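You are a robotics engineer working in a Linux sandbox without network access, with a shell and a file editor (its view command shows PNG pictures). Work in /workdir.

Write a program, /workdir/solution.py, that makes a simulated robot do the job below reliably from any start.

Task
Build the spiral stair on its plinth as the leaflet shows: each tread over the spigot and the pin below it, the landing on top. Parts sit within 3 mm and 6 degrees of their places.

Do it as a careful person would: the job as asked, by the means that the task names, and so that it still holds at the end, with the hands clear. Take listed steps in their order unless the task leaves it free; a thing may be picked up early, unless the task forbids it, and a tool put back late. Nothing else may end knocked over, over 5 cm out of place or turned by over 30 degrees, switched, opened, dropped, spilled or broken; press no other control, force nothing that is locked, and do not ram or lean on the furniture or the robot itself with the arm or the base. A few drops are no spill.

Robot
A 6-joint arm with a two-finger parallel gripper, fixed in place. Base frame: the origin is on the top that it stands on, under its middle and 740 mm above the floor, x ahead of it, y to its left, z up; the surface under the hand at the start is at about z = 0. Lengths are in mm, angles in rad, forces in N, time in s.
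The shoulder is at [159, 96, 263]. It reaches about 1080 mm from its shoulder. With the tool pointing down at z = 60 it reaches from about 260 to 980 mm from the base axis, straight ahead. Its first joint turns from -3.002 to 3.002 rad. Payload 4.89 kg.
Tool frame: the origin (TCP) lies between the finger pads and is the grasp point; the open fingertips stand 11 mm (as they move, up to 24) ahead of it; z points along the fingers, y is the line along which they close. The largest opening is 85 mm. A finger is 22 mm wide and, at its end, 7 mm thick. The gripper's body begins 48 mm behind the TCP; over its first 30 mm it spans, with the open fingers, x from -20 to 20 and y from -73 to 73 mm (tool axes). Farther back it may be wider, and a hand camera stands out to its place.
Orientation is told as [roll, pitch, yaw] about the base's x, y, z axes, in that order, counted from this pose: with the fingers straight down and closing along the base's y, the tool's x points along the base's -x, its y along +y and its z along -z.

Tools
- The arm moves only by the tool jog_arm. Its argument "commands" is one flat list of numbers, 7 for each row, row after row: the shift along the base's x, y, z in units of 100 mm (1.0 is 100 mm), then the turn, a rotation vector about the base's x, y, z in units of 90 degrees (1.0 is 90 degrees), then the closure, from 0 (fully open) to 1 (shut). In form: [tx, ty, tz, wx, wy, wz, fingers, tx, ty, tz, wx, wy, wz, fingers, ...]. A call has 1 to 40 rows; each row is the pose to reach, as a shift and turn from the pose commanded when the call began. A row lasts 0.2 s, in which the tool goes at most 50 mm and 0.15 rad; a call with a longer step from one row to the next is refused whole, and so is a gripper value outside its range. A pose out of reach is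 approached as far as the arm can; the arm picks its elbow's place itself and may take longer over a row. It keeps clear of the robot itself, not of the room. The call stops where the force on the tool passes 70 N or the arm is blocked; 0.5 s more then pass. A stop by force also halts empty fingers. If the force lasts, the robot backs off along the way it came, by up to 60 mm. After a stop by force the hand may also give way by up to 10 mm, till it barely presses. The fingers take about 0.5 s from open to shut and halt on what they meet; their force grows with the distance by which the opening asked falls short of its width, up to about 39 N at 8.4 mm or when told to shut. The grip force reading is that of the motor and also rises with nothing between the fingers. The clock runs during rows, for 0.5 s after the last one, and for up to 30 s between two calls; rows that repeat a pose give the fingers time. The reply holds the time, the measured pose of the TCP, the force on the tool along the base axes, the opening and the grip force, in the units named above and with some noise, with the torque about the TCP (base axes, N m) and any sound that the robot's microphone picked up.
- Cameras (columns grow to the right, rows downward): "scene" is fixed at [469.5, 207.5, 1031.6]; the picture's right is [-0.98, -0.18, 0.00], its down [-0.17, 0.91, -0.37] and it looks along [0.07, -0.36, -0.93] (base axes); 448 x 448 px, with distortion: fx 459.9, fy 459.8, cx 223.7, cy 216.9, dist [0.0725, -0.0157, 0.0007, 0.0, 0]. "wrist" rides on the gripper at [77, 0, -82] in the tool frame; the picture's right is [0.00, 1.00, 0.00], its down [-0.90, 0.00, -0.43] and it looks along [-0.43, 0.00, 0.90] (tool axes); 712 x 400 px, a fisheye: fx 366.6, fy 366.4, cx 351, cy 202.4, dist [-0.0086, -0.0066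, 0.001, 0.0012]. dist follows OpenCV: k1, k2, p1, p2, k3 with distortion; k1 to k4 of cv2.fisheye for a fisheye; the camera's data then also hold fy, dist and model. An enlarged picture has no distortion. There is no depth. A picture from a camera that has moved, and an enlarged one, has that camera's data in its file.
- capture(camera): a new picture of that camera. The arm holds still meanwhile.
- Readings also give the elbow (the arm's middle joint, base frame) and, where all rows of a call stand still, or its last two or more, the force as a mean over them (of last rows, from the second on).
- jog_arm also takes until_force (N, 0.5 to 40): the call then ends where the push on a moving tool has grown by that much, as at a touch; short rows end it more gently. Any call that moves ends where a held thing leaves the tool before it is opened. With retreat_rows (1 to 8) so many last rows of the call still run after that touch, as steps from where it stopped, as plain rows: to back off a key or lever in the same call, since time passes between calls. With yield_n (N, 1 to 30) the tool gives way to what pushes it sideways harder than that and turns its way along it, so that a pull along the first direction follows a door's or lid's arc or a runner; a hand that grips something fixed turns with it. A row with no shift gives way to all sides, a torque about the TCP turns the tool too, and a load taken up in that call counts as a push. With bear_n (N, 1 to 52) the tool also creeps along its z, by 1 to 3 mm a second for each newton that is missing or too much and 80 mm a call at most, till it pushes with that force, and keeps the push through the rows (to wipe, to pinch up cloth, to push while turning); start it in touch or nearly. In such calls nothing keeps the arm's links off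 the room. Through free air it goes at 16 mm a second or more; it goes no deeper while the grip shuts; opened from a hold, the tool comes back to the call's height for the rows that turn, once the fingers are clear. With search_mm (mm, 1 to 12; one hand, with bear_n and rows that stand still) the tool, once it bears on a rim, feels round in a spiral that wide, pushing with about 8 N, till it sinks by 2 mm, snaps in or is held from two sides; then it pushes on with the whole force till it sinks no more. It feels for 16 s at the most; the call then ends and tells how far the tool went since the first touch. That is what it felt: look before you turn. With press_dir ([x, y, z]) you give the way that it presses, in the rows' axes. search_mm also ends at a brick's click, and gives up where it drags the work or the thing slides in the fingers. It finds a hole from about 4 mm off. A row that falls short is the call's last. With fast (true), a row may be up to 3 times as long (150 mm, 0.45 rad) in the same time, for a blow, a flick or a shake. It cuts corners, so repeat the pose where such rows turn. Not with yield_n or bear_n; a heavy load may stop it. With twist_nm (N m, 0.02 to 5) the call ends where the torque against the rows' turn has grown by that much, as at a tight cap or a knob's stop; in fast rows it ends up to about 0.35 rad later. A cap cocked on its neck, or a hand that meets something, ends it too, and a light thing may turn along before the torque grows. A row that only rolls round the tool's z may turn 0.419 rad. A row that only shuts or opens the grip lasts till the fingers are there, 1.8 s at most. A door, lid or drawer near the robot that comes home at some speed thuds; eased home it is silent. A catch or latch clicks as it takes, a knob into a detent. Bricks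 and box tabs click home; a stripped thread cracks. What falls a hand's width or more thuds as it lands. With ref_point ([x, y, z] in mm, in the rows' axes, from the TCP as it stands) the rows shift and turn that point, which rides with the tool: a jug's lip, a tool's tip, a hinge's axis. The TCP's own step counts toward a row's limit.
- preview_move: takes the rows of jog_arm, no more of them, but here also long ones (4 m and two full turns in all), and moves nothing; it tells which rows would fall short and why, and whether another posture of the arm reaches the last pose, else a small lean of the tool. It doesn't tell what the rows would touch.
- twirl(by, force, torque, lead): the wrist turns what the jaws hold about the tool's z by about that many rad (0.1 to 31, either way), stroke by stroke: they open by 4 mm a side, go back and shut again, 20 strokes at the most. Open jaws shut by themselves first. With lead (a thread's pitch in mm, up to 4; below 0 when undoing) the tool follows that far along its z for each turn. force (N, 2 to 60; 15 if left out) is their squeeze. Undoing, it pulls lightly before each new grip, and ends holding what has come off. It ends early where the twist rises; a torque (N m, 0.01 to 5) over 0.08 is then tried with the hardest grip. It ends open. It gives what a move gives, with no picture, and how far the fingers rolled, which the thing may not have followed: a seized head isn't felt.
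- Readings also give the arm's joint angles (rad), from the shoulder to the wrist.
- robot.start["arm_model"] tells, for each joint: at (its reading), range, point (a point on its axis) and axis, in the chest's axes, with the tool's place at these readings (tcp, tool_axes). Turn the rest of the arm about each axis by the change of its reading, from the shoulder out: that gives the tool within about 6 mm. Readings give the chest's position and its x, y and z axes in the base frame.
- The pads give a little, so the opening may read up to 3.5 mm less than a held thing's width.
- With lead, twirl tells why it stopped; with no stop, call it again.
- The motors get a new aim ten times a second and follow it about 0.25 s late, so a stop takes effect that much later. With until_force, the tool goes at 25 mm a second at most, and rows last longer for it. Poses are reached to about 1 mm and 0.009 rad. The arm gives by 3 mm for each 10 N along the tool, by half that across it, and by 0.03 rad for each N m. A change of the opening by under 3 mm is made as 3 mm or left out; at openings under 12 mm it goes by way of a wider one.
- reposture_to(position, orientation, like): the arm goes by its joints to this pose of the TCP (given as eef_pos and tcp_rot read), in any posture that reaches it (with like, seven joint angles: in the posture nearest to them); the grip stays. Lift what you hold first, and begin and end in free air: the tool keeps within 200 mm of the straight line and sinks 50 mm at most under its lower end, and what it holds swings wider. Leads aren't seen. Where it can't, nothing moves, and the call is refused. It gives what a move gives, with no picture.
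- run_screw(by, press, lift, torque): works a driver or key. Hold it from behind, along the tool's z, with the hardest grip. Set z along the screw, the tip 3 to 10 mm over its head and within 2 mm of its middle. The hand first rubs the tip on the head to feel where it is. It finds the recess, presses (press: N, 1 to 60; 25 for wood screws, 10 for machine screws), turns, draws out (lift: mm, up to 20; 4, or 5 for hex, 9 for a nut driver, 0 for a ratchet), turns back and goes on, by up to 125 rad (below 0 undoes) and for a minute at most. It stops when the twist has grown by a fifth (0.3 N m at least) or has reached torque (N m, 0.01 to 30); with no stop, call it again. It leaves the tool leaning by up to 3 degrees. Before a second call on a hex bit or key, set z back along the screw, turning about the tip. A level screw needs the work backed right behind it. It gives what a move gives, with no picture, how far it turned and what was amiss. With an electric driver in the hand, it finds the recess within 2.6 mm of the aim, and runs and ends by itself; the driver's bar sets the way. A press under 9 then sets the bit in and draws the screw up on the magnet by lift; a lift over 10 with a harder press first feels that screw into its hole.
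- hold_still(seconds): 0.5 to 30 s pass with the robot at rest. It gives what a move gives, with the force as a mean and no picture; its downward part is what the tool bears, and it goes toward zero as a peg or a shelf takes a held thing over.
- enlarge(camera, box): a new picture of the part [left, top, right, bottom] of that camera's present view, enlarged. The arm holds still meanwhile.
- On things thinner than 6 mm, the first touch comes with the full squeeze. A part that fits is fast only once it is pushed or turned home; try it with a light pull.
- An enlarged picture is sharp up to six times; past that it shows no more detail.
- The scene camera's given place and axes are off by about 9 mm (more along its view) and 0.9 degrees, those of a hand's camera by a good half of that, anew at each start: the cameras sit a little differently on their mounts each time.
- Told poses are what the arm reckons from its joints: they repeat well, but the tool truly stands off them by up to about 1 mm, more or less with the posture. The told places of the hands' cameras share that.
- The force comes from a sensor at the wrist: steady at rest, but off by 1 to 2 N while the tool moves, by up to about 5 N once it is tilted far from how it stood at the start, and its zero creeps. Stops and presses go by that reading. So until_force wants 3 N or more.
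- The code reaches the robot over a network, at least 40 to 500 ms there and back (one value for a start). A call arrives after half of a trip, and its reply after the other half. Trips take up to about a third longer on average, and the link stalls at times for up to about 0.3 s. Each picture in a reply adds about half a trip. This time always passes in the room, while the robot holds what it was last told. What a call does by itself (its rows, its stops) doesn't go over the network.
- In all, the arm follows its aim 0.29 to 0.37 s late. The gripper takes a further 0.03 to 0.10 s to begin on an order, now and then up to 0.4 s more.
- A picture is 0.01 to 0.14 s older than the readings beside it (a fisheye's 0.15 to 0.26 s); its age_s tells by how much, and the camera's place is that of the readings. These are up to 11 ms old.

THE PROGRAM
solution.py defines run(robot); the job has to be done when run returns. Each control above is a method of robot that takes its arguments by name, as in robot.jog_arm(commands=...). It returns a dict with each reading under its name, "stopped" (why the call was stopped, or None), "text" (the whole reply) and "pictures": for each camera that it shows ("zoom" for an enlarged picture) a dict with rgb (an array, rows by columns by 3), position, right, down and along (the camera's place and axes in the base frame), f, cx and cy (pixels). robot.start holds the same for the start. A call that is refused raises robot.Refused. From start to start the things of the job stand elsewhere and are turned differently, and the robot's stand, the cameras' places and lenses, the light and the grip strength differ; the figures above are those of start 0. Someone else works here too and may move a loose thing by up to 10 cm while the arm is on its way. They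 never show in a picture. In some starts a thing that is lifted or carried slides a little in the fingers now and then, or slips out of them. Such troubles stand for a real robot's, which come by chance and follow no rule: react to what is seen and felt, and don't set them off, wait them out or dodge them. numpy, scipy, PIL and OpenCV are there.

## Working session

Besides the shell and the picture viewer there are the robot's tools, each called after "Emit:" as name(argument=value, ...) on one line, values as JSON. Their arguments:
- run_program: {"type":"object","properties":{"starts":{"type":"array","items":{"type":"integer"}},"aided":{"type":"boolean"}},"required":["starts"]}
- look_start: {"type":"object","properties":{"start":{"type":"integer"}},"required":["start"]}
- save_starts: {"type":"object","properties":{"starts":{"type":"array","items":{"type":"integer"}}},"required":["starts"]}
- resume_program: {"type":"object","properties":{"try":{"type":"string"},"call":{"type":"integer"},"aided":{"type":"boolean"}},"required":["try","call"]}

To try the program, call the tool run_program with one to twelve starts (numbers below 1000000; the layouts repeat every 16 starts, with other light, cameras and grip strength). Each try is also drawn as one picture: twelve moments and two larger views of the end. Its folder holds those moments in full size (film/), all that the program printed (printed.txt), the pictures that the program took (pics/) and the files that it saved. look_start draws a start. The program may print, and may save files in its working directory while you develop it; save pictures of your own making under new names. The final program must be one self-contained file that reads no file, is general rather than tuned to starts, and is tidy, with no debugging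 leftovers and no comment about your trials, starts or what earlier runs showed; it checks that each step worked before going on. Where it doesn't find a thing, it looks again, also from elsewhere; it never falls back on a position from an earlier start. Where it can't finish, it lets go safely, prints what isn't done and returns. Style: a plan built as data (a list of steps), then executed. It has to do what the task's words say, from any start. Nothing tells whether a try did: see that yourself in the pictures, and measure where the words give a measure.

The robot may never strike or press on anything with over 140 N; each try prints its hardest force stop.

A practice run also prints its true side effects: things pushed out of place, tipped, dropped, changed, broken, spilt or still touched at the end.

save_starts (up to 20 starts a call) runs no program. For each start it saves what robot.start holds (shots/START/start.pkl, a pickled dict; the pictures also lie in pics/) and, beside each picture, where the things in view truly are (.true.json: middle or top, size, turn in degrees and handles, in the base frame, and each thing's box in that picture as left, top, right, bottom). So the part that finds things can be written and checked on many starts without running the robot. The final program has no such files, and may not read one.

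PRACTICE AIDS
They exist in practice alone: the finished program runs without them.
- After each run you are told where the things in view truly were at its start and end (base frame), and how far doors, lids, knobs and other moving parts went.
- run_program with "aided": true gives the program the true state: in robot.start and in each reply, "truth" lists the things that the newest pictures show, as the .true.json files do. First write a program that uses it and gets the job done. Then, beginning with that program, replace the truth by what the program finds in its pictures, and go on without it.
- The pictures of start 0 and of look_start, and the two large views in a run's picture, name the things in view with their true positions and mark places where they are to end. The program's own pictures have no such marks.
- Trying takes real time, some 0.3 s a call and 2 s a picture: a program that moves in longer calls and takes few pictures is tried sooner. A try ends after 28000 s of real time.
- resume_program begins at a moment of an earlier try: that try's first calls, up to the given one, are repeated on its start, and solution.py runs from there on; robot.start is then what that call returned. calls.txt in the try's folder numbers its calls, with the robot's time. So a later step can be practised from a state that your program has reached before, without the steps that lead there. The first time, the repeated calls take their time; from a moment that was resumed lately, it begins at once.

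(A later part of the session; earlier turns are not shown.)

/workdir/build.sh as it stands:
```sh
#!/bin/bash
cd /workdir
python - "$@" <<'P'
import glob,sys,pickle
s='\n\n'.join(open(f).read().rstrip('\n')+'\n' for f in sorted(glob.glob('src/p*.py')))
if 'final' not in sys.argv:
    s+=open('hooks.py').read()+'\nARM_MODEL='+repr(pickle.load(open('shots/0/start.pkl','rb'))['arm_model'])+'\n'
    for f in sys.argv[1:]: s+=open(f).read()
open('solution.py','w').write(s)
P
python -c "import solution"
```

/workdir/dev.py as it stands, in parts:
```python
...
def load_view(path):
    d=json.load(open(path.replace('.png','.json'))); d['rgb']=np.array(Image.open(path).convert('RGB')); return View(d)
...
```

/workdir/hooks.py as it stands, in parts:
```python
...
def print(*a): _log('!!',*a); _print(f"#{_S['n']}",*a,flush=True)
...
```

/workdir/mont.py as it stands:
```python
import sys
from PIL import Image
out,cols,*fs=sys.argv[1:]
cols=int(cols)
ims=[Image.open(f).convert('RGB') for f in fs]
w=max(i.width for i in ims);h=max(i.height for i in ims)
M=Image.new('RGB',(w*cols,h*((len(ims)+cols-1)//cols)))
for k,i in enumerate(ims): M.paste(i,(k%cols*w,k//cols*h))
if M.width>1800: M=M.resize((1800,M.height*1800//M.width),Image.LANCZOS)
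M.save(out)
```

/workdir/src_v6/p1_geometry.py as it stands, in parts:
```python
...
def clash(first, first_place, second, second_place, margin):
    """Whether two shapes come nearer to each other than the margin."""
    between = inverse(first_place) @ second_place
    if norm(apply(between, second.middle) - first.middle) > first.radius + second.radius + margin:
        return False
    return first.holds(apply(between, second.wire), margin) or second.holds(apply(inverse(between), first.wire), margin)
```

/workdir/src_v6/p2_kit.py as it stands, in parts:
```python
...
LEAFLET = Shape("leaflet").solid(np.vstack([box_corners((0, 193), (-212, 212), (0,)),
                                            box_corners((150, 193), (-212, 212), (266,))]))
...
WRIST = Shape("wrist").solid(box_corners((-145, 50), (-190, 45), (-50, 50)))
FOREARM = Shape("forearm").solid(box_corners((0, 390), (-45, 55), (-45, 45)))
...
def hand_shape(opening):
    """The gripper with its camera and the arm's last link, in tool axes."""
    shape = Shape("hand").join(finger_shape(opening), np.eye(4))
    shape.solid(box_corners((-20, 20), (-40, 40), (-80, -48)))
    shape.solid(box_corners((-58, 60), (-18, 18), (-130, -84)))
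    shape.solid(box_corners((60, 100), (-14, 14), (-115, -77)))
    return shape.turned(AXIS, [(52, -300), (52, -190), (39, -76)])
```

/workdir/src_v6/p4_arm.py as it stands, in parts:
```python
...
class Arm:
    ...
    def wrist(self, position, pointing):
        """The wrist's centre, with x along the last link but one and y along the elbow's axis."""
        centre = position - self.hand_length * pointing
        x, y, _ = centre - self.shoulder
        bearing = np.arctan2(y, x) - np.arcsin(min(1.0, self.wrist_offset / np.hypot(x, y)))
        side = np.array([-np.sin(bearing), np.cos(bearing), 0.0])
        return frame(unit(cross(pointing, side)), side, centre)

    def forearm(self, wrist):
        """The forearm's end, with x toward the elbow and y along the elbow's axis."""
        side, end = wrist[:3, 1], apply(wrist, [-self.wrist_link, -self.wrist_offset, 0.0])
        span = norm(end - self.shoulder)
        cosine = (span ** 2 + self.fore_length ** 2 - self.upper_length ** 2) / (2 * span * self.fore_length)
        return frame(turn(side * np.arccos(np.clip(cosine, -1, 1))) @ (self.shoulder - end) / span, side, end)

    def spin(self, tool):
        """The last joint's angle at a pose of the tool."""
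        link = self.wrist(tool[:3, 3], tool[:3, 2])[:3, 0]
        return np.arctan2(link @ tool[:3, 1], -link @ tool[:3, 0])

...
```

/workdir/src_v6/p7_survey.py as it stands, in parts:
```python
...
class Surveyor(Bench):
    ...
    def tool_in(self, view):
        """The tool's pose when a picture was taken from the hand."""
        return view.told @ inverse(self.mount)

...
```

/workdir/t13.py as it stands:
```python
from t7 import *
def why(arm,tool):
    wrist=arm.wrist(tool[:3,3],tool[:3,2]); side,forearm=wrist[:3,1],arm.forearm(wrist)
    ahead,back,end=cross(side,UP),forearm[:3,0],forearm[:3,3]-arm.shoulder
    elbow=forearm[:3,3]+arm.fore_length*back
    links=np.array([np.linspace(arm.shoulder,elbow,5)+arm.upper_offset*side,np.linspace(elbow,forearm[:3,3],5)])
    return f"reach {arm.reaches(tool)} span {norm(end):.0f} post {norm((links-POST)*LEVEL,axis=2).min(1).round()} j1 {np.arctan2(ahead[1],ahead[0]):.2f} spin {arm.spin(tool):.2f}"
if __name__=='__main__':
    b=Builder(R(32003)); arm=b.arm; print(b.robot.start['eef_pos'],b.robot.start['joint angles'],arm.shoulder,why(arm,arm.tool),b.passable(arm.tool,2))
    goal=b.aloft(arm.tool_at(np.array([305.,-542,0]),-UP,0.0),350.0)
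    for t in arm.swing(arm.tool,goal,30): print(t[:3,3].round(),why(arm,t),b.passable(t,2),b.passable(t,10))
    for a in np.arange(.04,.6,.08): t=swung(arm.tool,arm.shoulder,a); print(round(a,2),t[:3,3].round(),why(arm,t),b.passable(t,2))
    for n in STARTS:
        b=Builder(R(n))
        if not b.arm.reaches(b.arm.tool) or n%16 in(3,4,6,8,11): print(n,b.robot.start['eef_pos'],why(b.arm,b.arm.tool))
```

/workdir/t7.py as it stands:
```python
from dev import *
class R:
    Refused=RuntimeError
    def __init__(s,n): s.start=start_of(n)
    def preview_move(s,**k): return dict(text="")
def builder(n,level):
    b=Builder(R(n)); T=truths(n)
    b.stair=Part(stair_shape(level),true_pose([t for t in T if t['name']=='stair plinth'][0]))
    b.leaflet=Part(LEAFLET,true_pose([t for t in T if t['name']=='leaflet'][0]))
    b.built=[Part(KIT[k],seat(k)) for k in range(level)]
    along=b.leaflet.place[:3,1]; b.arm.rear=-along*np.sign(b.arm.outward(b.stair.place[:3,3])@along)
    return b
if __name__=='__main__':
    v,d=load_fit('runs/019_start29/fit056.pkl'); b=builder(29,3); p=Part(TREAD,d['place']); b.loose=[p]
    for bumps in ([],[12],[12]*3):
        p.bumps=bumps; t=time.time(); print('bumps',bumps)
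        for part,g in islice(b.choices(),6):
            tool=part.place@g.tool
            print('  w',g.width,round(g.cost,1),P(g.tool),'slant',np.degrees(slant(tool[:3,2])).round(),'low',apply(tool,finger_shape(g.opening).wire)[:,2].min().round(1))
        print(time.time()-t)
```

View /tmp/m.png

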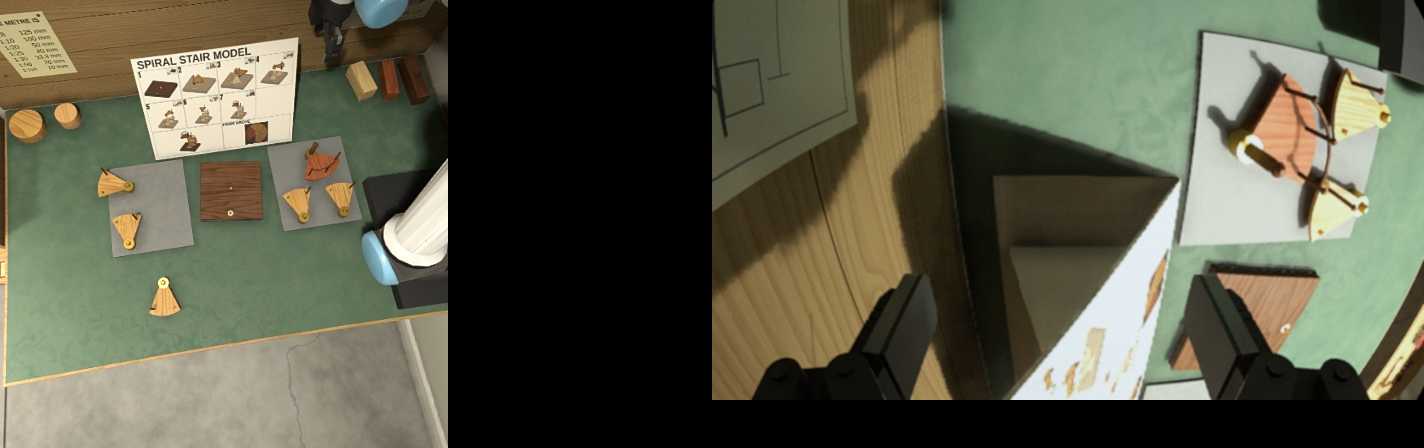

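```bash
cd /workdir/runs/034_start4815 && awk '$2>215 && $2<366' calls.txt | awk '{printf "%s %s %s;", $1,$2,$4}'; echo; python - <<'E'
import glob,json,numpy as np
calls=[l.split() for l in open('calls.txt')]
pc=[c for c in calls if c[3] in('capture','enlarge')]
print(len(pc)); print(sorted(glob.glob('pics/*.png')))
E
```

```text
104 217.0 jog_arm;105 218.7 jog_arm;106 221.0 jog_arm;107 222.7 jog_arm;108 223.0 enlarge;109 223.9 preview_move;110 229.5 jog_arm;111 229.8 enlarge;112 231.4 jog_arm;113 235.9 jog_arm;114 236.2 enlarge;115 238.2 jog_arm;116 240.7 jog_arm;117 242.0 hold_still;118 242.6 preview_move;119 246.2 jog_arm;120 246.5 capture;121 247.0 enlarge;122 254.9 preview_move;123 255.3 preview_move;124 262.2 jog_arm;125 264.9 jog_arm;126 265.2 enlarge;127 266.8 jog_arm;128 271.3 jog_arm;129 271.6 enlarge;130 273.8 jog_arm;131 276.6 jog_arm;132 276.9 enlarge;133 277.7 preview_move;134 284.1 jog_arm;135 287.2 jog_arm;136 292.9 jog_arm;137 294.6 jog_arm;138 296.9 jog_arm;139 297.4 preview_move;140 300.7 jog_arm;141 301.0 enlarge;142 301.6 preview_move;143 305.9 jog_arm;144 306.4 enlarge;145 307.9 jog_arm;146 312.2 jog_arm;147 312.5 enlarge;148 313.9 jog_arm;149 315.5 jog_arm;150 318.4 jog_arm;151 318.8 enlarge;152 319.4 preview_move;153 321.5 jog_arm;154 322.8 hold_still;155 323.4 preview_move;156 326.7 jog_arm;157 327.0 capture;158 327.5 enlarge;159 329.3 preview_move;160 336.0 jog_arm;161 336.2 enlarge;162 338.0 jog_arm;163 342.5 jog_arm;164 342.8 enlarge;165 344.9 jog_arm;166 347.8 jog_arm;167 348.1 enlarge;168 348.8 preview_move;169 351.9 jog_arm;170 352.2 enlarge;171 354.0 enlarge;172 356.2 jog_arm;173 359.4 jog_arm;174 359.7 enlarge;175 362.4 jog_arm;
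87
['pics/000_scene.png', 'pics/000_wrist.png', 'pics/001_scene.png', 'pics/002_wrist.png', 'pics/008_zoom.png', 'pics/012_zoom.png', 'pics/013_wrist.png', 'pics/017_zoom.png', 'pics/018_wrist.png', 'pics/023_zoom.png', 'pics/024_wrist.png', 'pics/025_scene.png', 'pics/029_wrist.png', 'pics/030_zoom.png', 'pics/031_zoom.png', 'pics/032_zoom.png', 'pics/037_wrist.png', 'pics/038_zoom.png', 'pics/039_zoom.png', 'pics/040_zoom.png', 'pics/044_wrist.png', 'pics/046_zoom.png', 'pics/051_zoom.png', 'pics/055_zoom.png', 'pics/059_zoom.png', 'pics/065_zoom.png', 'pics/066_zoom.png', 'pics/070_zoom.png', 'pics/077_zoom.png', 'pics/083_zoom.png', 'pics/087_zoom.png', 'pics/090_zoom.png', 'pics/094_zoom.png', 'pics/095_zoom.png', 'pics/098_zoom.png', 'pics/106_zoom.png', 'pics/111_zoom.png', 'pics/114_zoom.png', 'pics/118_zoom.png', 'pics/123_zoom.png', 'pics/124_zoom.png', 'pics/127_zoom.png', 'pics/134_zoom.png', 'pics/138_zoom.png', 'pics/141_zoom.png', 'pics/148_wrist.png', 'pics/149_zoom.png', 'pics/155_zoom.png', 'pics/159_zoom.png', 'pics/162_zoom.png', 'pics/172_zoom.png', 'pics/176_zoom.png', 'pics/179_zoom.png', 'pics/183_zoom.png', 'pics/190_wrist.png', 'pics/191_zoom.png', 'pics/194_zoom.png', 'pics/198_zoom.png', 'pics/201_zoom.png', 'pics/204_zoom.png', 'pics/205_zoom.png', 'pics/208_zoom.png', 'pics/215_zoom.png', 'pics/218_zoom.png', 'pics/222_zoom.png', 'pics/228_wrist.png', 'pics/229_zoom.png', 'pics/233_zoom.png', 'pics/236_zoom.png', 'pics/239_zoom.png', 'pics/248_zoom.png', 'pics/251_wrist.png', 'pics/252_zoom.png', 'pics/255_zoom.png', 'pics/259_zoom.png', 'pics/262_zoom.png', 'pics/266_zoom.png', 'pics/267_zoom.png', 'pics/270_zoom.png', 'pics/277_zoom.png', 'pics/281_zoom.png', 'pics/285_zoom.png', 'pics/288_zoom.png', 'pics/292_zoom.png', 'pics/293_zoom.png',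 'pics/296_zoom.png', 'pics/303_zoom.png', 'pics/307_zoom.png', 'pics/308_zoom.png']
```

```bash
cd /workdir && d=runs/034_start4815/pics; python mont.py /tmp/m.png 4 $d/155_zoom.png $d/162_zoom.png $d/172_zoom.png $d/176_zoom.png $d/179_zoom.png $d/183_zoom.png $d/190_wrist.png $d/191_zoom.png $d/194_zoom.png $d/198_zoom.png $d/201_zoom.png $d/205_zoom.png; cat > t16.py <<'E'
from t13 import *
b=builder(4815,3); L=b.leaflet.place
for f in sorted(glob.glob('runs/034_start4815/pics/*.png')):
    k=int(f.split('/')[-1][:3])
    if 'scene' in f or not 150<k<210: continue
    t=b.tool_in(load_view(f)); w=b.arm.wrist(t[:3,3],t[:3,2]); bodies=[(hand_shape(85),t),(WRIST,w),(FOREARM,b.arm.forearm(w))]
    print(k,P(t),round(b.arm.spin(t),2),[next((m for m in range(0,100,4) if clash(LEAFLET,L,s,p,m)),99) for s,p in bodies])
E
python t16.py
```

```text
155 [222.1 -171.9 143.0] yaw -47.3 lean 163.6 2.71 [99, 99, 99]
159 [204.0 -155.2 60.3] yaw -47.3 lean 164.3 2.66 [99, 99, 99]
162 [220.6 -171.7 159.6] yaw -47.3 lean 164.3 2.7 [99, 99, 99]
172 [754.2 -231.8 235.6] yaw 140.0 lean 179.8 0.19 [99, 99, 99]
176 [747.6 -266.2 123.8] yaw 90.0 lean 179.7 1.02 [99, 72, 99]
179 [748.3 -266.4 37.9] yaw 90.0 lean 179.7 1.02 [96, 56, 99]
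183 [748.5 -266.3 140.1] yaw 90.0 lean 179.7 1.02 [99, 72, 99]
190 [691.4 -197.7 293.9] yaw 120.0 lean 179.8 0.54 [99, 99, 99]
191 [691.4 -197.7 293.9] yaw 120.0 lean 179.8 0.54 [99, 99, 99]
194 [678.8 -320.1 123.1] yaw -120.1 lean 179.1 -1.71 [64, 52, 99]
198 [677.3 -320.1 38.1] yaw -119.6 lean 179.3 -1.72 [40, 32, 99]
201 [677.1 -319.7 139.6] yaw -119.6 lean 179.3 -1.72 [72, 68, 99]
204 [588.7 -316.5 204.0] yaw -124.0 lean 179.6 -1.74 [99, 99, 99]
205 [588.7 -316.5 204.1] yaw -124.0 lean 179.6 -1.74 [99, 99, 99]
208 [513.7 -266.7 140.6] yaw -124.6 lean 179.0 -1.75 [96, 88, 99]
```

View /tmp/m.png

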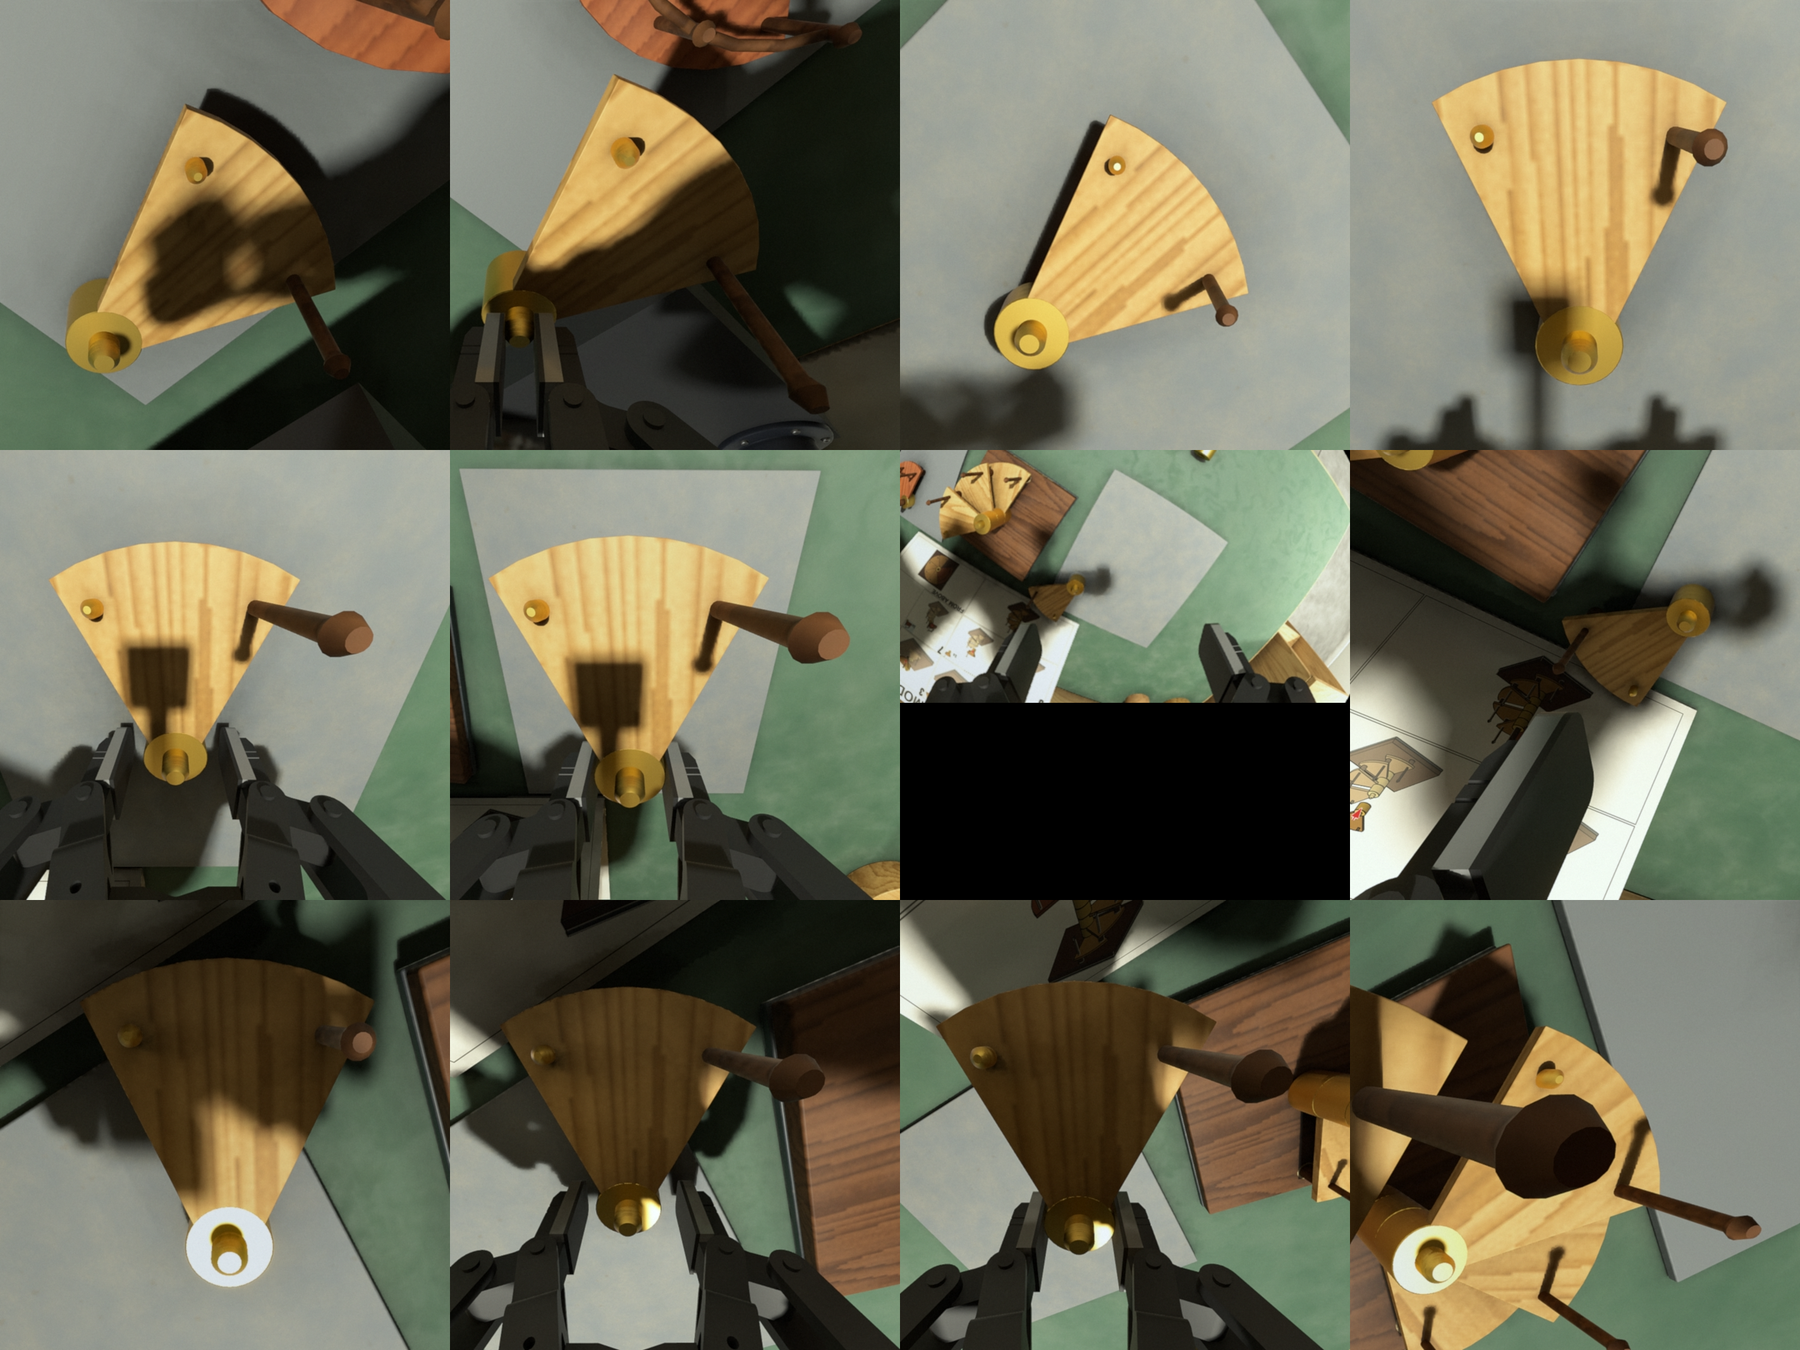

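```bash
cd /workdir && cat > solution.py <<'E'
def run(robot):
    for t in robot.capture(camera="scene")["truth"]:
        if t["name"] == "leaflet":
            print(t)
E
```

```text
(no output)
```

Emit:
resume_program(try="034_start4815", call=154, aided=true)

```text
start 4815: the program ran to its end; ended at 323 s after 1 calls; force stops 0; side effects: none; picture: runs/035_start4815/film.png
truly, at the start (base frame, mm): stair plinth middle [511.0, -269.0, 17.0], turned 172.0 degrees; stair tread middle [817.0, -188.0, 46.0], turned -90.0 degrees; stair tread middle [738.0, 5.0, 38.0], turned 87.0 degrees; stair tread middle [839.0, -331.0, 46.0], turned -15.0 degrees; stair tread middle [323.0, -187.0, 46.0], turned -85.0 degrees; stair tread middle [202.0, -188.0, 46.0], turned -92.0 degrees; stair landing middle [238.0, -309.0, 52.0], turned 94.0 degrees; lime spindle blank middle [50.0, -563.0, 23.0], turned 101.0 degrees; leaflet middle [510.0, -500.0, 133.0], turned 180.0 degrees; cherry spindle blank middle [-35.0, -555.0, 18.0], turned 84.0 degrees; landing board middle [265.0, -260.0, 4.0], turned 180.0 degrees; walnut spindle blank middle [-110.0, -540.0, 21.0], turned 92.0 degrees
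truly, at the end (base frame, mm): stair plinth middle [511.0, -269.0, 17.0], turned 172.0 degrees; stair tread middle [481.0, -250.0, 84.0], turned 147.0 degrees; stair tread middle [709.0, 6.0, 27.0], turned 179.0 degrees; stair tread middle [477.0, -277.0, 108.0], turned -168.0 degrees; stair tread middle [504.0, -235.0, 60.0], turned 102.0 degrees; stair tread middle [659.0, -355.0, 46.0], turned -120.0 degrees; stair landing middle [238.0, -309.0, 52.0], turned 94.0 degrees; tread board middle [755.0, -260.0, 4.0], turned 180.0 degrees; leaflet middle [509.0, -504.0, 133.0], turned 179.0 degrees; pear bowl blank middle [965.0, -580.0, 21.0], turned 99.0 degrees
{'name': 'leaflet', 'centre': [509.0, -504.0, 133.0], 'size': [420.0, 193.0, 265.0], 'yaw': 179.0, 'tilt': 0, 'foot_top_z': [0.0, 265.0]}
```

```bash
cd /workdir && ./build.sh final && cmp solution.py final_v6.py && echo restored
```

```text
restored
```

Emit:
run_program(starts=[48008,48009,48010,48011,48012,48013,48014,48015])

```text
start 48008: the program ran to its end; ended at 398 s after 194 calls; force stops 0; side effects: none; picture: runs/036_start48008/film.png
truly, at the start (base frame, mm): stair plinth middle [323.0, -535.0, 17.0], turned -84.0 degrees; stair tread middle [238.0, -233.0, 46.0], turned 0.0 degrees; stair tread middle [237.0, -354.0, 46.0], turned -6.0 degrees; stair tread middle [373.0, -345.0, 46.0], turned -122.0 degrees; stair tread middle [218.0, -719.0, 46.0], turned 111.0 degrees; stair tread middle [238.0, -848.0, 46.0], turned -2.0 degrees; stair landing middle [372.0, -858.0, 52.0], turned 175.0 degrees; leaflet middle [556.0, -582.0, 133.0], turned -90.0 degrees; landing board middle [310.0, -785.0, 4.0], turned -90.0 degrees; tread board middle [310.0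, -295.0, 4.0], turned -90.0 degrees
truly, at the end (base frame, mm): stair plinth middle [323.0, -535.0, 17.0], turned -84.0 degrees; stair tread middle [354.0, -519.0, 156.0], turned 25.0 degrees; stair tread middle [291.0, -550.0, 60.0], turned -154.0 degrees; stair tread middle [338.0, -567.0, 108.0], turned -64.0 degrees; stair tread middle [311.0, -568.0, 84.0], turned -109.0 degrees; stair tread middle [356.0, -546.0, 132.0], turned -20.0 degrees; stair landing middle [317.0, -496.0, 186.0], turned 70.0 degrees; leaflet middle [556.0, -582.0, 133.0], turned -90.0 degrees; tread board middle [310.0, -295.0, 4.0], turned -90.0 degrees; landing board middle [310.0, -785.0, 4.0], turned -90.0 degrees
fit tread 1: the tread has left the fingers
The stair is built.

start 48009: the program ran to its end; ended at 492 s after 218 calls; force stops 0; side effects: none; picture: runs/036_start48009/film.png
truly, at the start (base frame, mm): stair plinth middle [519.0, -287.0, 17.0], turned 179.0 degrees; stair tread middle [817.0, -237.0, 46.0], turned -90.0 degrees; stair tread middle [701.0, -178.0, 46.0], turned 71.0 degrees; stair tread middle [735.0, -389.0, 46.0], turned -90.0 degrees; stair tread middle [331.0, -229.0, 46.0], turned 25.0 degrees; stair tread middle [202.0, -237.0, 46.0], turned -92.0 degrees; stair landing middle [224.0, -415.0, 52.0], turned -86.0 degrees; tread board middle [755.0, -310.0, 4.0], turned 180.0 degrees; leaflet middle [510.0, -550.0, 133.0], turned 180.0 degrees; landing board middle [265.0, -310.0, 4.0], turned 180.0 degrees
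truly, at the end (base frame, mm): stair plinth middle [519.0, -287.0, 17.0], turned 179.0 degrees; stair tread middle [504.0, -319.0, 132.0], turned -116.0 degrees; stair tread middle [487.0, -271.0, 84.0], turned 154.0 degrees; stair tread middle [486.0, -298.0, 108.0], turned -161.0 degrees; stair tread middle [508.0, -253.0, 60.0], turned 109.0 degrees; stair tread middle [531.0, -320.0, 156.0], turned -72.0 degrees; stair landing middle [559.0, -286.0, 186.0], turned -26.0 degrees; leaflet middle [510.0, -550.0, 133.0], turned 180.0 degrees; tread board middle [755.0, -310.0, 4.0], turned 180.0 degrees; landing board middle [265.0, -310.0, 4.0], turned -180.0 degrees
The stair is built.

start 48010: the program ran to its end; ended at 420 s after 213 calls; force stops 0; side effects: none; picture: runs/036_start48010/film.png
truly, at the start (base frame, mm): stair plinth middle [168.0, 604.0, 17.0], turned 53.0 degrees; stair tread middle [39.0, 262.0, 46.0], turned -19.0 degrees; stair tread middle [82.0, 418.0, 46.0], turned 129.0 degrees; stair tread middle [-164.0, 446.0, 46.0], turned 147.0 degrees; stair tread middle [400.0, 646.0, 46.0], turned -55.0 degrees; stair tread middle [432.0, 768.0, 46.0], turned 133.0 degrees; stair landing middle [332.0, 865.0, 52.0], turned -75.0 degrees; leaflet middle [-7.0, 771.0, 133.0], turned 45.0 degrees; pear bowl blank middle [-385.0, 506.0, 21.0], turned -36.0 degrees; tread board middle [-11.0, 428.0, 4.0], turned 45.0 degrees; oak bowl blank middle [-460.0, 410.0, 17.0], turned 9.0 degrees
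truly, at the end (base frame, mm): stair plinth middle [168.0, 604.0, 17.0], turned 53.0 degrees; stair tread middle [135.0, 616.0, 156.0], turned 161.0 degrees; stair tread middle [202.0, 594.0, 60.0], turned -17.0 degrees; stair tread middle [152.0, 637.0, 132.0], turned 117.0 degrees; stair tread middle [200.0, 621.0, 84.0], turned 28.0 degrees; stair tread middle [179.0, 639.0, 108.0], turned 72.0 degrees; stair landing middle [145.0, 573.0, 186.0], turned -153.0 degrees; leaflet middle [-7.0, 771.0, 133.0], turned 45.0 degrees; landing board middle [336.0, 774.0, 4.0], turned 45.0 degrees; tread board middle [-11.0, 428.0, 4.0], turned 45.0 degrees
The stair is built.

start 48011: the program ran to its end; ended at 409 s after 223 calls; force stops 0; side effects: none; picture: runs/036_start48011/film.png
truly, at the start (base frame, mm): stair plinth middle [313.0, -522.0, 17.0], turned -92.0 degrees; stair tread middle [228.0, -226.0, 46.0], turned -153.0 degrees; stair tread middle [237.0, -354.0, 46.0], turned -6.0 degrees; stair tread middle [348.0, -259.0, 46.0], turned 91.0 degrees; stair tread middle [222.0, -721.0, 46.0], turned 111.0 degrees; stair tread middle [231.0, -859.0, 46.0], turned 0.0 degrees; stair landing middle [398.0, -884.0, 52.0], turned -20.0 degrees
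truly, at the end (base frame, mm): stair plinth middle [313.0, -522.0, 17.0], turned -92.0 degrees; stair tread middle [347.0, -510.0, 156.0], turned 18.0 degrees; stair tread middle [279.0, -533.0, 60.0], turned -162.0 degrees; stair tread middle [297.0, -553.0, 84.0], turned -117.0 degrees; stair tread middle [324.0, -555.0, 108.0], turned -72.0 degrees; stair tread middle [345.0, -537.0, 132.0], turned -27.0 degrees; stair landing middle [314.0, -482.0, 186.0], turned 63.0 degrees; leaflet middle [557.0, -554.0, 133.0], turned -90.0 degrees; tread board middle [310.0, -295.0, 4.0], turned -90.0 degrees; landing board middle [302.0, -794.0, 4.0], turned -88.0 degrees
fit tread 1: the stair is no longer where it was
fit tread 2: stopped in row 4: the held thing left the tool; the commanded pose is now the measured one
fit tread 4: stopped in row 8: the held thing left the tool; the commanded pose is now the measured one
The stair is built.

start 48012: the program ran to its end; ended at 381 s after 207 calls; force stops 0; side effects: none; picture: runs/036_start48012/film.png
truly, at the start (base frame, mm): stair plinth middle [501.0, -323.0, 17.0], turned 178.0 degrees; stair tread middle [828.0, -149.0, 43.0], turned 136.0 degrees; stair tread middle [696.0, -237.0, 46.0], turned -96.0 degrees; stair tread middle [750.0, -373.0, 46.0], turned -176.0 degrees; stair tread middle [307.0, -227.0, 46.0], turned 89.0 degrees; stair tread middle [202.0, -238.0, 46.0], turned -92.0 degrees; stair landing middle [261.0, -387.0, 52.0], turned 166.0 degrees; landing board middle [265.0, -310.0, 4.0], turned 180.0 degrees; leaflet middle [494.0, -555.0, 133.0], turned 179.0 degrees
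truly, at the end (base frame, mm): stair plinth middle [501.0, -323.0, 17.0], turned 178.0 degrees; stair tread middle [484.0, -355.0, 132.0], turned -117.0 degrees; stair tread middle [466.0, -334.0, 108.0], turned -162.0 degrees; stair tread middle [469.0, -307.0, 84.0], turned 153.0 degrees; stair tread middle [490.0, -289.0, 60.0], turned 108.0 degrees; stair tread middle [511.0, -357.0, 156.0], turned -72.0 degrees; stair landing middle [539.0, -324.0, 186.0], turned -27.0 degrees; leaflet middle [494.0, -555.0, 133.0], turned 179.0 degrees; landing board middle [265.0, -310.0, 4.0], turned -180.0 degrees; tread board middle [755.0, -310.0, 4.0], turned 180.0 degrees
fit tread 1: the tread is no longer where it was
The stair is built.

start 48013: the program ran to its end; ended at 409 s after 191 calls; force stops 0; side effects: none; picture: runs/036_start48013/film.png
truly, at the start (base frame, mm): stair plinth middle [582.0, -169.0, 17.0], turned -43.0 degrees; stair tread middle [278.0, 1.0, 46.0], turned 78.0 degrees; stair tread middle [399.0, -99.0, 46.0], turned 42.0 degrees; stair tread middle [415.0, 81.0, 46.0], turned -85.0 degrees; stair tread middle [682.0, -346.0, 46.0], turned 50.0 degrees; stair tread middle [768.0, -432.0, 46.0], turned 43.0 degrees; stair landing middle [888.0, -293.0, 52.0], turned -119.0 degrees; tread board middle [405.0, -6.0, 4.0], turned -42.0 degrees; pear bowl blank middle [506.0, 385.0, 21.0], turned -126.0 degrees; oak bowl blank middle [410.0, 460.0, 17.0], turned -81.0 degrees
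truly, at the end (base frame, mm): stair plinth middle [582.0, -169.0, 17.0], turned -43.0 degrees; stair tread middle [596.0, -138.0, 156.0], turned 67.0 degrees; stair tread middle [568.0, -202.0, 60.0], turned -114.0 degrees; stair tread middle [615.0, -157.0, 132.0], turned 22.0 degrees; stair tread middle [595.0, -203.0, 84.0], turned -69.0 degrees; stair tread middle [614.0, -184.0, 108.0], turned -24.0 degrees; stair landing middle [553.0, -144.0, 186.0], turned 112.0 degrees; leaflet middle [771.0, 7.0, 133.0], turned -45.0 degrees; tread board middle [405.0, -6.0, 4.0], turned -42.0 degrees; landing board middle [774.0, -336.0, 4.0], turned -45.0 degrees
fit tread 3: the tread has left the fingers
The stair is built.

start 48014: the program ran to its end; ended at 434 s after 216 calls; force stops 0; side effects: none; picture: runs/036_start48014/film.png
truly, at the start (base frame, mm): stair plinth middle [516.0, -322.0, 17.0], turned -173.0 degrees; stair tread middle [819.0, -205.0, 46.0], turned -4.0 degrees; stair tread middle [696.0, -237.0, 46.0], turned -96.0 degrees; stair tread middle [845.0, -433.0, 46.0], turned -52.0 degrees; stair tread middle [323.0, -237.0, 46.0], turned -85.0 degrees; stair tread middle [202.0, -237.0, 46.0], turned -92.0 degrees; stair landing middle [235.0, -414.0, 52.0], turned 180.0 degrees; tread board middle [755.0, -310.0, 4.0], turned 180.0 degrees
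truly, at the end (base frame, mm): stair plinth middle [516.0, -322.0, 17.0], turned -173.0 degrees; stair tread middle [486.0, -338.0, 108.0], turned -153.0 degrees; stair tread middle [501.0, -291.0, 60.0], turned 117.0 degrees; stair tread middle [506.0, -356.0, 132.0], turned -108.0 degrees; stair tread middle [483.0, -311.0, 84.0], turned 162.0 degrees; stair tread middle [533.0, -354.0, 156.0], turned -64.0 degrees; stair landing middle [557.0, -316.0, 186.0], turned -18.0 degrees; leaflet middle [510.0, -550.0, 133.0], turned 180.0 degrees; tread board middle [755.0, -310.0, 4.0], turned 180.0 degrees; landing board middle [265.0, -310.0, 4.0], turned 180.0 degrees
fit tread 3: stopped in row 12: the held thing left the tool; the commanded pose is now the measured one
The stair is built.

start 48015: the program ran to its end; ended at 407 s after 209 calls; force stops 0; side effects: none; picture: runs/036_start48015/film.png
truly, at the start (base frame, mm): stair plinth middle [511.0, -269.0, 17.0], turned 172.0 degrees; stair tread middle [817.0, -188.0, 46.0], turned -90.0 degrees; stair tread middle [738.0, 5.0, 38.0], turned 87.0 degrees; stair tread middle [839.0, -331.0, 46.0], turned -15.0 degrees; stair tread middle [323.0, -187.0, 46.0], turned -85.0 degrees; stair tread middle [202.0, -188.0, 46.0], turned -92.0 degrees; stair landing middle [238.0, -309.0, 52.0], turned 94.0 degrees; landing board middle [265.0, -260.0, 4.0], turned 180.0 degrees; lime spindle blank middle [50.0, -563.0, 23.0], turned 101.0 degrees; leaflet middle [510.0, -500.0, 133.0], turned 180.0 degrees; cherry spindle blank middle [-35.0, -555.0, 18.0], turned 84.0 degrees
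truly, at the end (base frame, mm): stair plinth middle [511.0, -269.0, 17.0], turned 172.0 degrees; stair tread middle [481.0, -250.0, 84.0], turned 147.0 degrees; stair tread middle [491.0, -299.0, 132.0], turned -123.0 degrees; stair tread middle [476.0, -277.0, 108.0], turned -168.0 degrees; stair tread middle [504.0, -234.0, 60.0], turned 102.0 degrees; stair tread middle [518.0, -304.0, 156.0], turned -78.0 degrees; stair landing middle [550.0, -274.0, 186.0], turned -33.0 degrees; leaflet middle [510.0, -500.0, 133.0], turned 180.0 degrees; tread board middle [755.0, -260.0, 4.0], turned -180.0 degrees; landing board middle [265.0, -260.0, 4.0], turned 180.0 degrees
check the stair: part 2 is not seen within 3 mm and 6 degrees of its place
The stair is built.
```

Emit:
run_program(starts=[64000,64001,64002,64003,64004,64005,64006,64007])

```text
start 64000: the program ran to its end; ended at 416 s after 201 calls; force stops 0; side effects: none; picture: runs/037_start64000/film.png
truly, at the start (base frame, mm): stair plinth middle [502.0, -277.0, 17.0], turned -171.0 degrees; stair tread middle [735.0, -262.0, 46.0], turned -3.0 degrees; stair tread middle [782.0, -28.0, 38.0], turned 80.0 degrees; stair tread middle [842.0, -388.0, 46.0], turned -28.0 degrees; stair tread middle [323.0, -187.0, 46.0], turned -85.0 degrees; stair tread middle [202.0, -188.0, 46.0], turned -92.0 degrees; stair landing middle [221.0, -344.0, 52.0], turned 86.0 degrees; lime spindle blank middle [50.0, -563.0, 23.0], turned 101.0 degrees; leaflet middle [514.0, -512.0, 133.0], turned -178.0 degrees; cherry spindle blank middle [-35.0, -555.0, 18.0], turned 84.0 degrees; landing board middle [265.0, -260.0, 4.0], turned 180.0 degrees
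truly, at the end (base frame, mm): stair plinth middle [502.0, -277.0, 17.0], turned -171.0 degrees; stair tread middle [468.0, -268.0, 84.0], turned 165.0 degrees; stair tread middle [472.0, -294.0, 108.0], turned -151.0 degrees; stair tread middle [493.0, -311.0, 132.0], turned -106.0 degrees; stair tread middle [485.0, -246.0, 60.0], turned 119.0 degrees; stair tread middle [520.0, -308.0, 156.0], turned -61.0 degrees; stair landing middle [541.0, -270.0, 186.0], turned -16.0 degrees; leaflet middle [514.0, -512.0, 133.0], turned -178.0 degrees; landing board middle [265.0, -260.0, 4.0], turned 180.0 degrees; tread board middle [752.0, -257.0, 4.0], turned -179.0 degrees
The stair is built.

start 64001: the program ran to its end; ended at 378 s after 196 calls; force stops 0; side effects: none; picture: runs/037_start64001/film.png
truly, at the start (base frame, mm): stair plinth middle [493.0, -247.0, 17.0], turned -180.0 degrees; stair tread middle [825.0, -171.0, 46.0], turned 107.0 degrees; stair tread middle [696.0, -187.0, 46.0], turned -96.0 degrees; stair tread middle [805.0, -321.0, 46.0], turned -132.0 degrees; stair tread middle [324.0, -180.0, 46.0], turned -86.0 degrees; stair tread middle [203.0, -177.0, 46.0], turned -93.0 degrees; stair landing middle [260.0, -328.0, 52.0], turned 165.0 degrees
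truly, at the end (base frame, mm): stair plinth middle [493.0, -247.0, 17.0], turned -180.0 degrees; stair tread middle [480.0, -279.0, 132.0], turned -114.0 degrees; stair tread middle [461.0, -232.0, 84.0], turned 155.0 degrees; stair tread middle [461.0, -259.0, 108.0], turned -159.0 degrees; stair tread middle [481.0, -214.0, 60.0], turned 111.0 degrees; stair tread middle [507.0, -279.0, 156.0], turned -69.0 degrees; stair landing middle [533.0, -244.0, 186.0], turned -24.0 degrees; leaflet middle [512.0, -505.0, 133.0], turned -180.0 degrees; landing board middle [265.0, -251.0, 4.0], turned 179.0 degrees; tread board middle [755.0, -260.0, 4.0], turned 180.0 degrees
The stair is built.

start 64002: the program ran to its end; ended at 404 s after 200 calls; force stops 0; side effects: none; picture: runs/037_start64002/film.png
truly, at the start (base frame, mm): stair plinth middle [510.0, -240.0, 17.0], turned 180.0 degrees; stair tread middle [870.0, -165.0, 46.0], turned 40.0 degrees; stair tread middle [670.0, -126.0, 38.0], turned -122.0 degrees; stair tread middle [783.0, -343.0, 46.0], turned -4.0 degrees; stair tread middle [332.0, -213.0, 46.0], turned -21.0 degrees; stair tread middle [202.0, -187.0, 46.0], turned -92.0 degrees; stair landing middle [187.0, -397.0, 52.0], turned 172.0 degrees; leaflet middle [523.0, -507.0, 133.0], turned 179.0 degrees; landing board middle [265.0, -260.0, 4.0], turned 180.0 degrees; lime spindle blank middle [50.0, -563.0, 23.0], turned 101.0 degrees
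truly, at the end (base frame, mm): stair plinth middle [510.0, -240.0, 17.0], turned -180.0 degrees; stair tread middle [477.0, -253.0, 108.0], turned -160.0 degrees; stair tread middle [478.0, -226.0, 84.0], turned 155.0 degrees; stair tread middle [496.0, -272.0, 132.0], turned -115.0 degrees; stair tread middle [498.0, -207.0, 60.0], turned 110.0 degrees; stair tread middle [523.0, -273.0, 156.0], turned -70.0 degrees; stair landing middle [550.0, -239.0, 186.0], turned -25.0 degrees; leaflet middle [523.0, -507.0, 133.0], turned 179.0 degrees; landing board middle [265.0, -260.0, 4.0], turned 180.0 degrees; tread board middle [755.0, -260.0, 4.0], turned 180.0 degrees
The stair is built.

start 64003: the program ran to its end; ended at 381 s after 189 calls; force stops 0; side effects: none; picture: runs/037_start64003/film.png
truly, at the start (base frame, mm): stair plinth middle [305.0, -542.0, 17.0], turned -90.0 degrees; stair tread middle [230.0, -212.0, 46.0], turned 154.0 degrees; stair tread middle [129.0, -375.0, 38.0], turned -88.0 degrees; stair tread middle [352.0, -247.0, 46.0], turned -91.0 degrees; stair tread middle [238.0, -727.0, 46.0], turned 5.0 degrees; stair tread middle [238.0, -848.0, 46.0], turned -2.0 degrees; stair landing middle [380.0, -863.0, 52.0], turned 12.0 degrees
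truly, at the end (base frame, mm): stair plinth middle [305.0, -542.0, 17.0], turned -90.0 degrees; stair tread middle [338.0, -557.0, 132.0], turned -25.0 degrees; stair tread middle [339.0, -529.0, 156.0], turned 21.0 degrees; stair tread middle [290.0, -574.0, 84.0], turned -114.0 degrees; stair tread middle [271.0, -554.0, 60.0], turned -160.0 degrees; stair tread middle [318.0, -575.0, 108.0], turned -69.0 degrees; stair landing middle [304.0, -502.0, 186.0], turned 66.0 degrees; leaflet middle [563.0, -579.0, 133.0], turned -90.0 degrees; landing board middle [310.0, -785.0, 4.0], turned -90.0 degrees; tread board middle [292.0, -295.0, 4.0], turned -89.0 degrees
fit tread 2: the tread is no longer where it was
The stair is built.

start 64004: the program ran to its end; ended at 370 s after 178 calls; force stops 0; side effects: none; picture: runs/037_start64004/film.png
truly, at the start (base frame, mm): stair plinth middle [255.0, -528.0, 17.0], turned 177.0 degrees; stair tread middle [266.0, -223.0, 46.0], turned -42.0 degrees; stair tread middle [149.0, -368.0, 38.0], turned -92.0 degrees; stair tread middle [421.0, -232.0, 46.0], turned -65.0 degrees; stair tread middle [233.0, -725.0, 46.0], turned 1.0 degrees; stair tread middle [224.0, -846.0, 46.0], turned -6.0 degrees; stair landing middle [377.0, -753.0, 52.0], turned 169.0 degrees
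truly, at the end (base frame, mm): stair plinth middle [255.0, -528.0, 17.0], turned 177.0 degrees; stair tread middle [265.0, -562.0, 156.0], turned -73.0 degrees; stair tread middle [224.0, -511.0, 84.0], turned 152.0 degrees; stair tread middle [238.0, -559.0, 132.0], turned -118.0 degrees; stair tread middle [245.0, -494.0, 60.0], turned 107.0 degrees; stair tread middle [221.0, -538.0, 108.0], turned -163.0 degrees; stair landing middle [294.0, -529.0, 186.0], turned -28.0 degrees; leaflet middle [561.0, -577.0, 133.0], turned -90.0 degrees; tread board middle [310.0, -295.0, 4.0], turned -90.0 degrees; landing board middle [301.0, -788.0, 4.0], turned -94.0 degrees
The stair is built.

start 64005: the program ran to its end; ended at 368 s after 193 calls; force stops 0; side effects: none; picture: runs/037_start64005/film.png
truly, at the start (base frame, mm): stair plinth middle [509.0, -183.0, 17.0], turned 173.0 degrees; stair tread middle [812.0, -114.0, 46.0], turned -87.0 degrees; stair tread middle [711.0, -36.0, 43.0], turned -171.0 degrees; stair tread middle [751.0, -252.0, 46.0], turned -173.0 degrees; stair tread middle [320.0, -134.0, 46.0], turned -88.0 degrees; stair tread middle [200.0, -129.0, 46.0], turned -93.0 degrees; stair landing middle [199.0, -278.0, 52.0], turned 165.0 degrees; landing board middle [258.0, -204.0, 4.0], turned 177.0 degrees; leaflet middle [512.0, -456.0, 133.0], turned -179.0 degrees; tread board middle [754.0, -189.0, 4.0], turned -177.0 degrees
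truly, at the end (base frame, mm): stair plinth middle [509.0, -183.0, 17.0], turned 173.0 degrees; stair tread middle [475.0, -191.0, 108.0], turned -167.0 degrees; stair tread middle [490.0, -213.0, 132.0], turned -122.0 degrees; stair tread middle [501.0, -148.0, 60.0], turned 103.0 degrees; stair tread middle [479.0, -164.0, 84.0], turned 148.0 degrees; stair tread middle [517.0, -218.0, 156.0], turned -77.0 degrees; stair landing middle [549.0, -187.0, 186.0], turned -32.0 degrees; leaflet middle [512.0, -456.0, 133.0], turned -179.0 degrees; landing board middle [258.0, -204.0, 4.0], turned 177.0 degrees; tread board middle [754.0, -189.0, 4.0], turned -177.0 degrees
The stair is built.

start 64006: the program ran to its end; ended at 339 s after 176 calls; force stops 0; side effects: none; picture: runs/037_start64006/film.png
truly, at the start (base frame, mm): stair plinth middle [261.0, -543.0, 17.0], turned -79.0 degrees; stair tread middle [249.0, -183.0, 46.0], turned 98.0 degrees; stair tread middle [229.0, -357.0, 46.0], turned -8.0 degrees; stair tread middle [368.0, -328.0, 46.0], turned 165.0 degrees; stair tread middle [231.0, -742.0, 46.0], turned 1.0 degrees; stair tread middle [223.0, -863.0, 46.0], turned -6.0 degrees; stair landing middle [359.0, -840.0, 52.0], turned -178.0 degrees; leaflet middle [550.0, -540.0, 133.0], turned -90.0 degrees; tread board middle [304.0, -301.0, 4.0], turned -92.0 degrees; pear bowl blank middle [630.0, -85.0, 21.0], turned -171.0 degrees
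truly, at the end (base frame, mm): stair plinth middle [261.0, -543.0, 17.0], turned -79.0 degrees; stair tread middle [291.0, -526.0, 156.0], turned 31.0 degrees; stair tread middle [230.0, -562.0, 60.0], turned -149.0 degrees; stair tread middle [278.0, -574.0, 108.0], turned -59.0 degrees; stair tread middle [252.0, -578.0, 84.0], turned -104.0 degrees; stair tread middle [295.0, -553.0, 132.0], turned -14.0 degrees; stair landing middle [252.0, -506.0, 186.0], turned 76.0 degrees; leaflet middle [550.0, -540.0, 133.0], turned -90.0 degrees; tread board middle [304.0, -301.0, 4.0], turned -92.0 degrees; landing board middle [299.0, -805.0, 4.0], turned -94.0 degrees
The stair is built.

start 64007: the program ran to its end; ended at 373 s after 199 calls; force stops 0; side effects: none; picture: runs/037_start64007/film.png
truly, at the start (base frame, mm): stair plinth middle [503.0, -263.0, 17.0], turned 171.0 degrees; stair tread middle [720.0, -191.0, 46.0], turned 169.0 degrees; stair tread middle [716.0, -4.0, 38.0], turned 174.0 degrees; stair tread middle [848.0, -175.0, 46.0], turned -5.0 degrees; stair tread middle [323.0, -187.0, 46.0], turned -85.0 degrees; stair tread middle [202.0, -187.0, 46.0], turned -92.0 degrees; stair landing middle [184.0, -328.0, 52.0], turned -167.0 degrees; landing board middle [265.0, -260.0, 4.0], turned 180.0 degrees; leaflet middle [502.0, -510.0, 133.0], turned 180.0 degrees
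truly, at the end (base frame, mm): stair plinth middle [503.0, -263.0, 17.0], turned 171.0 degrees; stair tread middle [474.0, -243.0, 84.0], turned 145.0 degrees; stair tread middle [468.0, -270.0, 108.0], turned -170.0 degrees; stair tread middle [483.0, -293.0, 132.0], turned -125.0 degrees; stair tread middle [497.0, -228.0, 60.0], turned 101.0 degrees; stair tread middle [509.0, -299.0, 156.0], turned -80.0 degrees; stair landing middle [542.0, -270.0, 186.0], turned -35.0 degrees; leaflet middle [502.0, -510.0, 133.0], turned 180.0 degrees; landing board middle [265.0, -260.0, 4.0], turned -180.0 degrees; tread board middle [755.0, -260.0, 4.0], turned 180.0 degrees
The stair is built.
```

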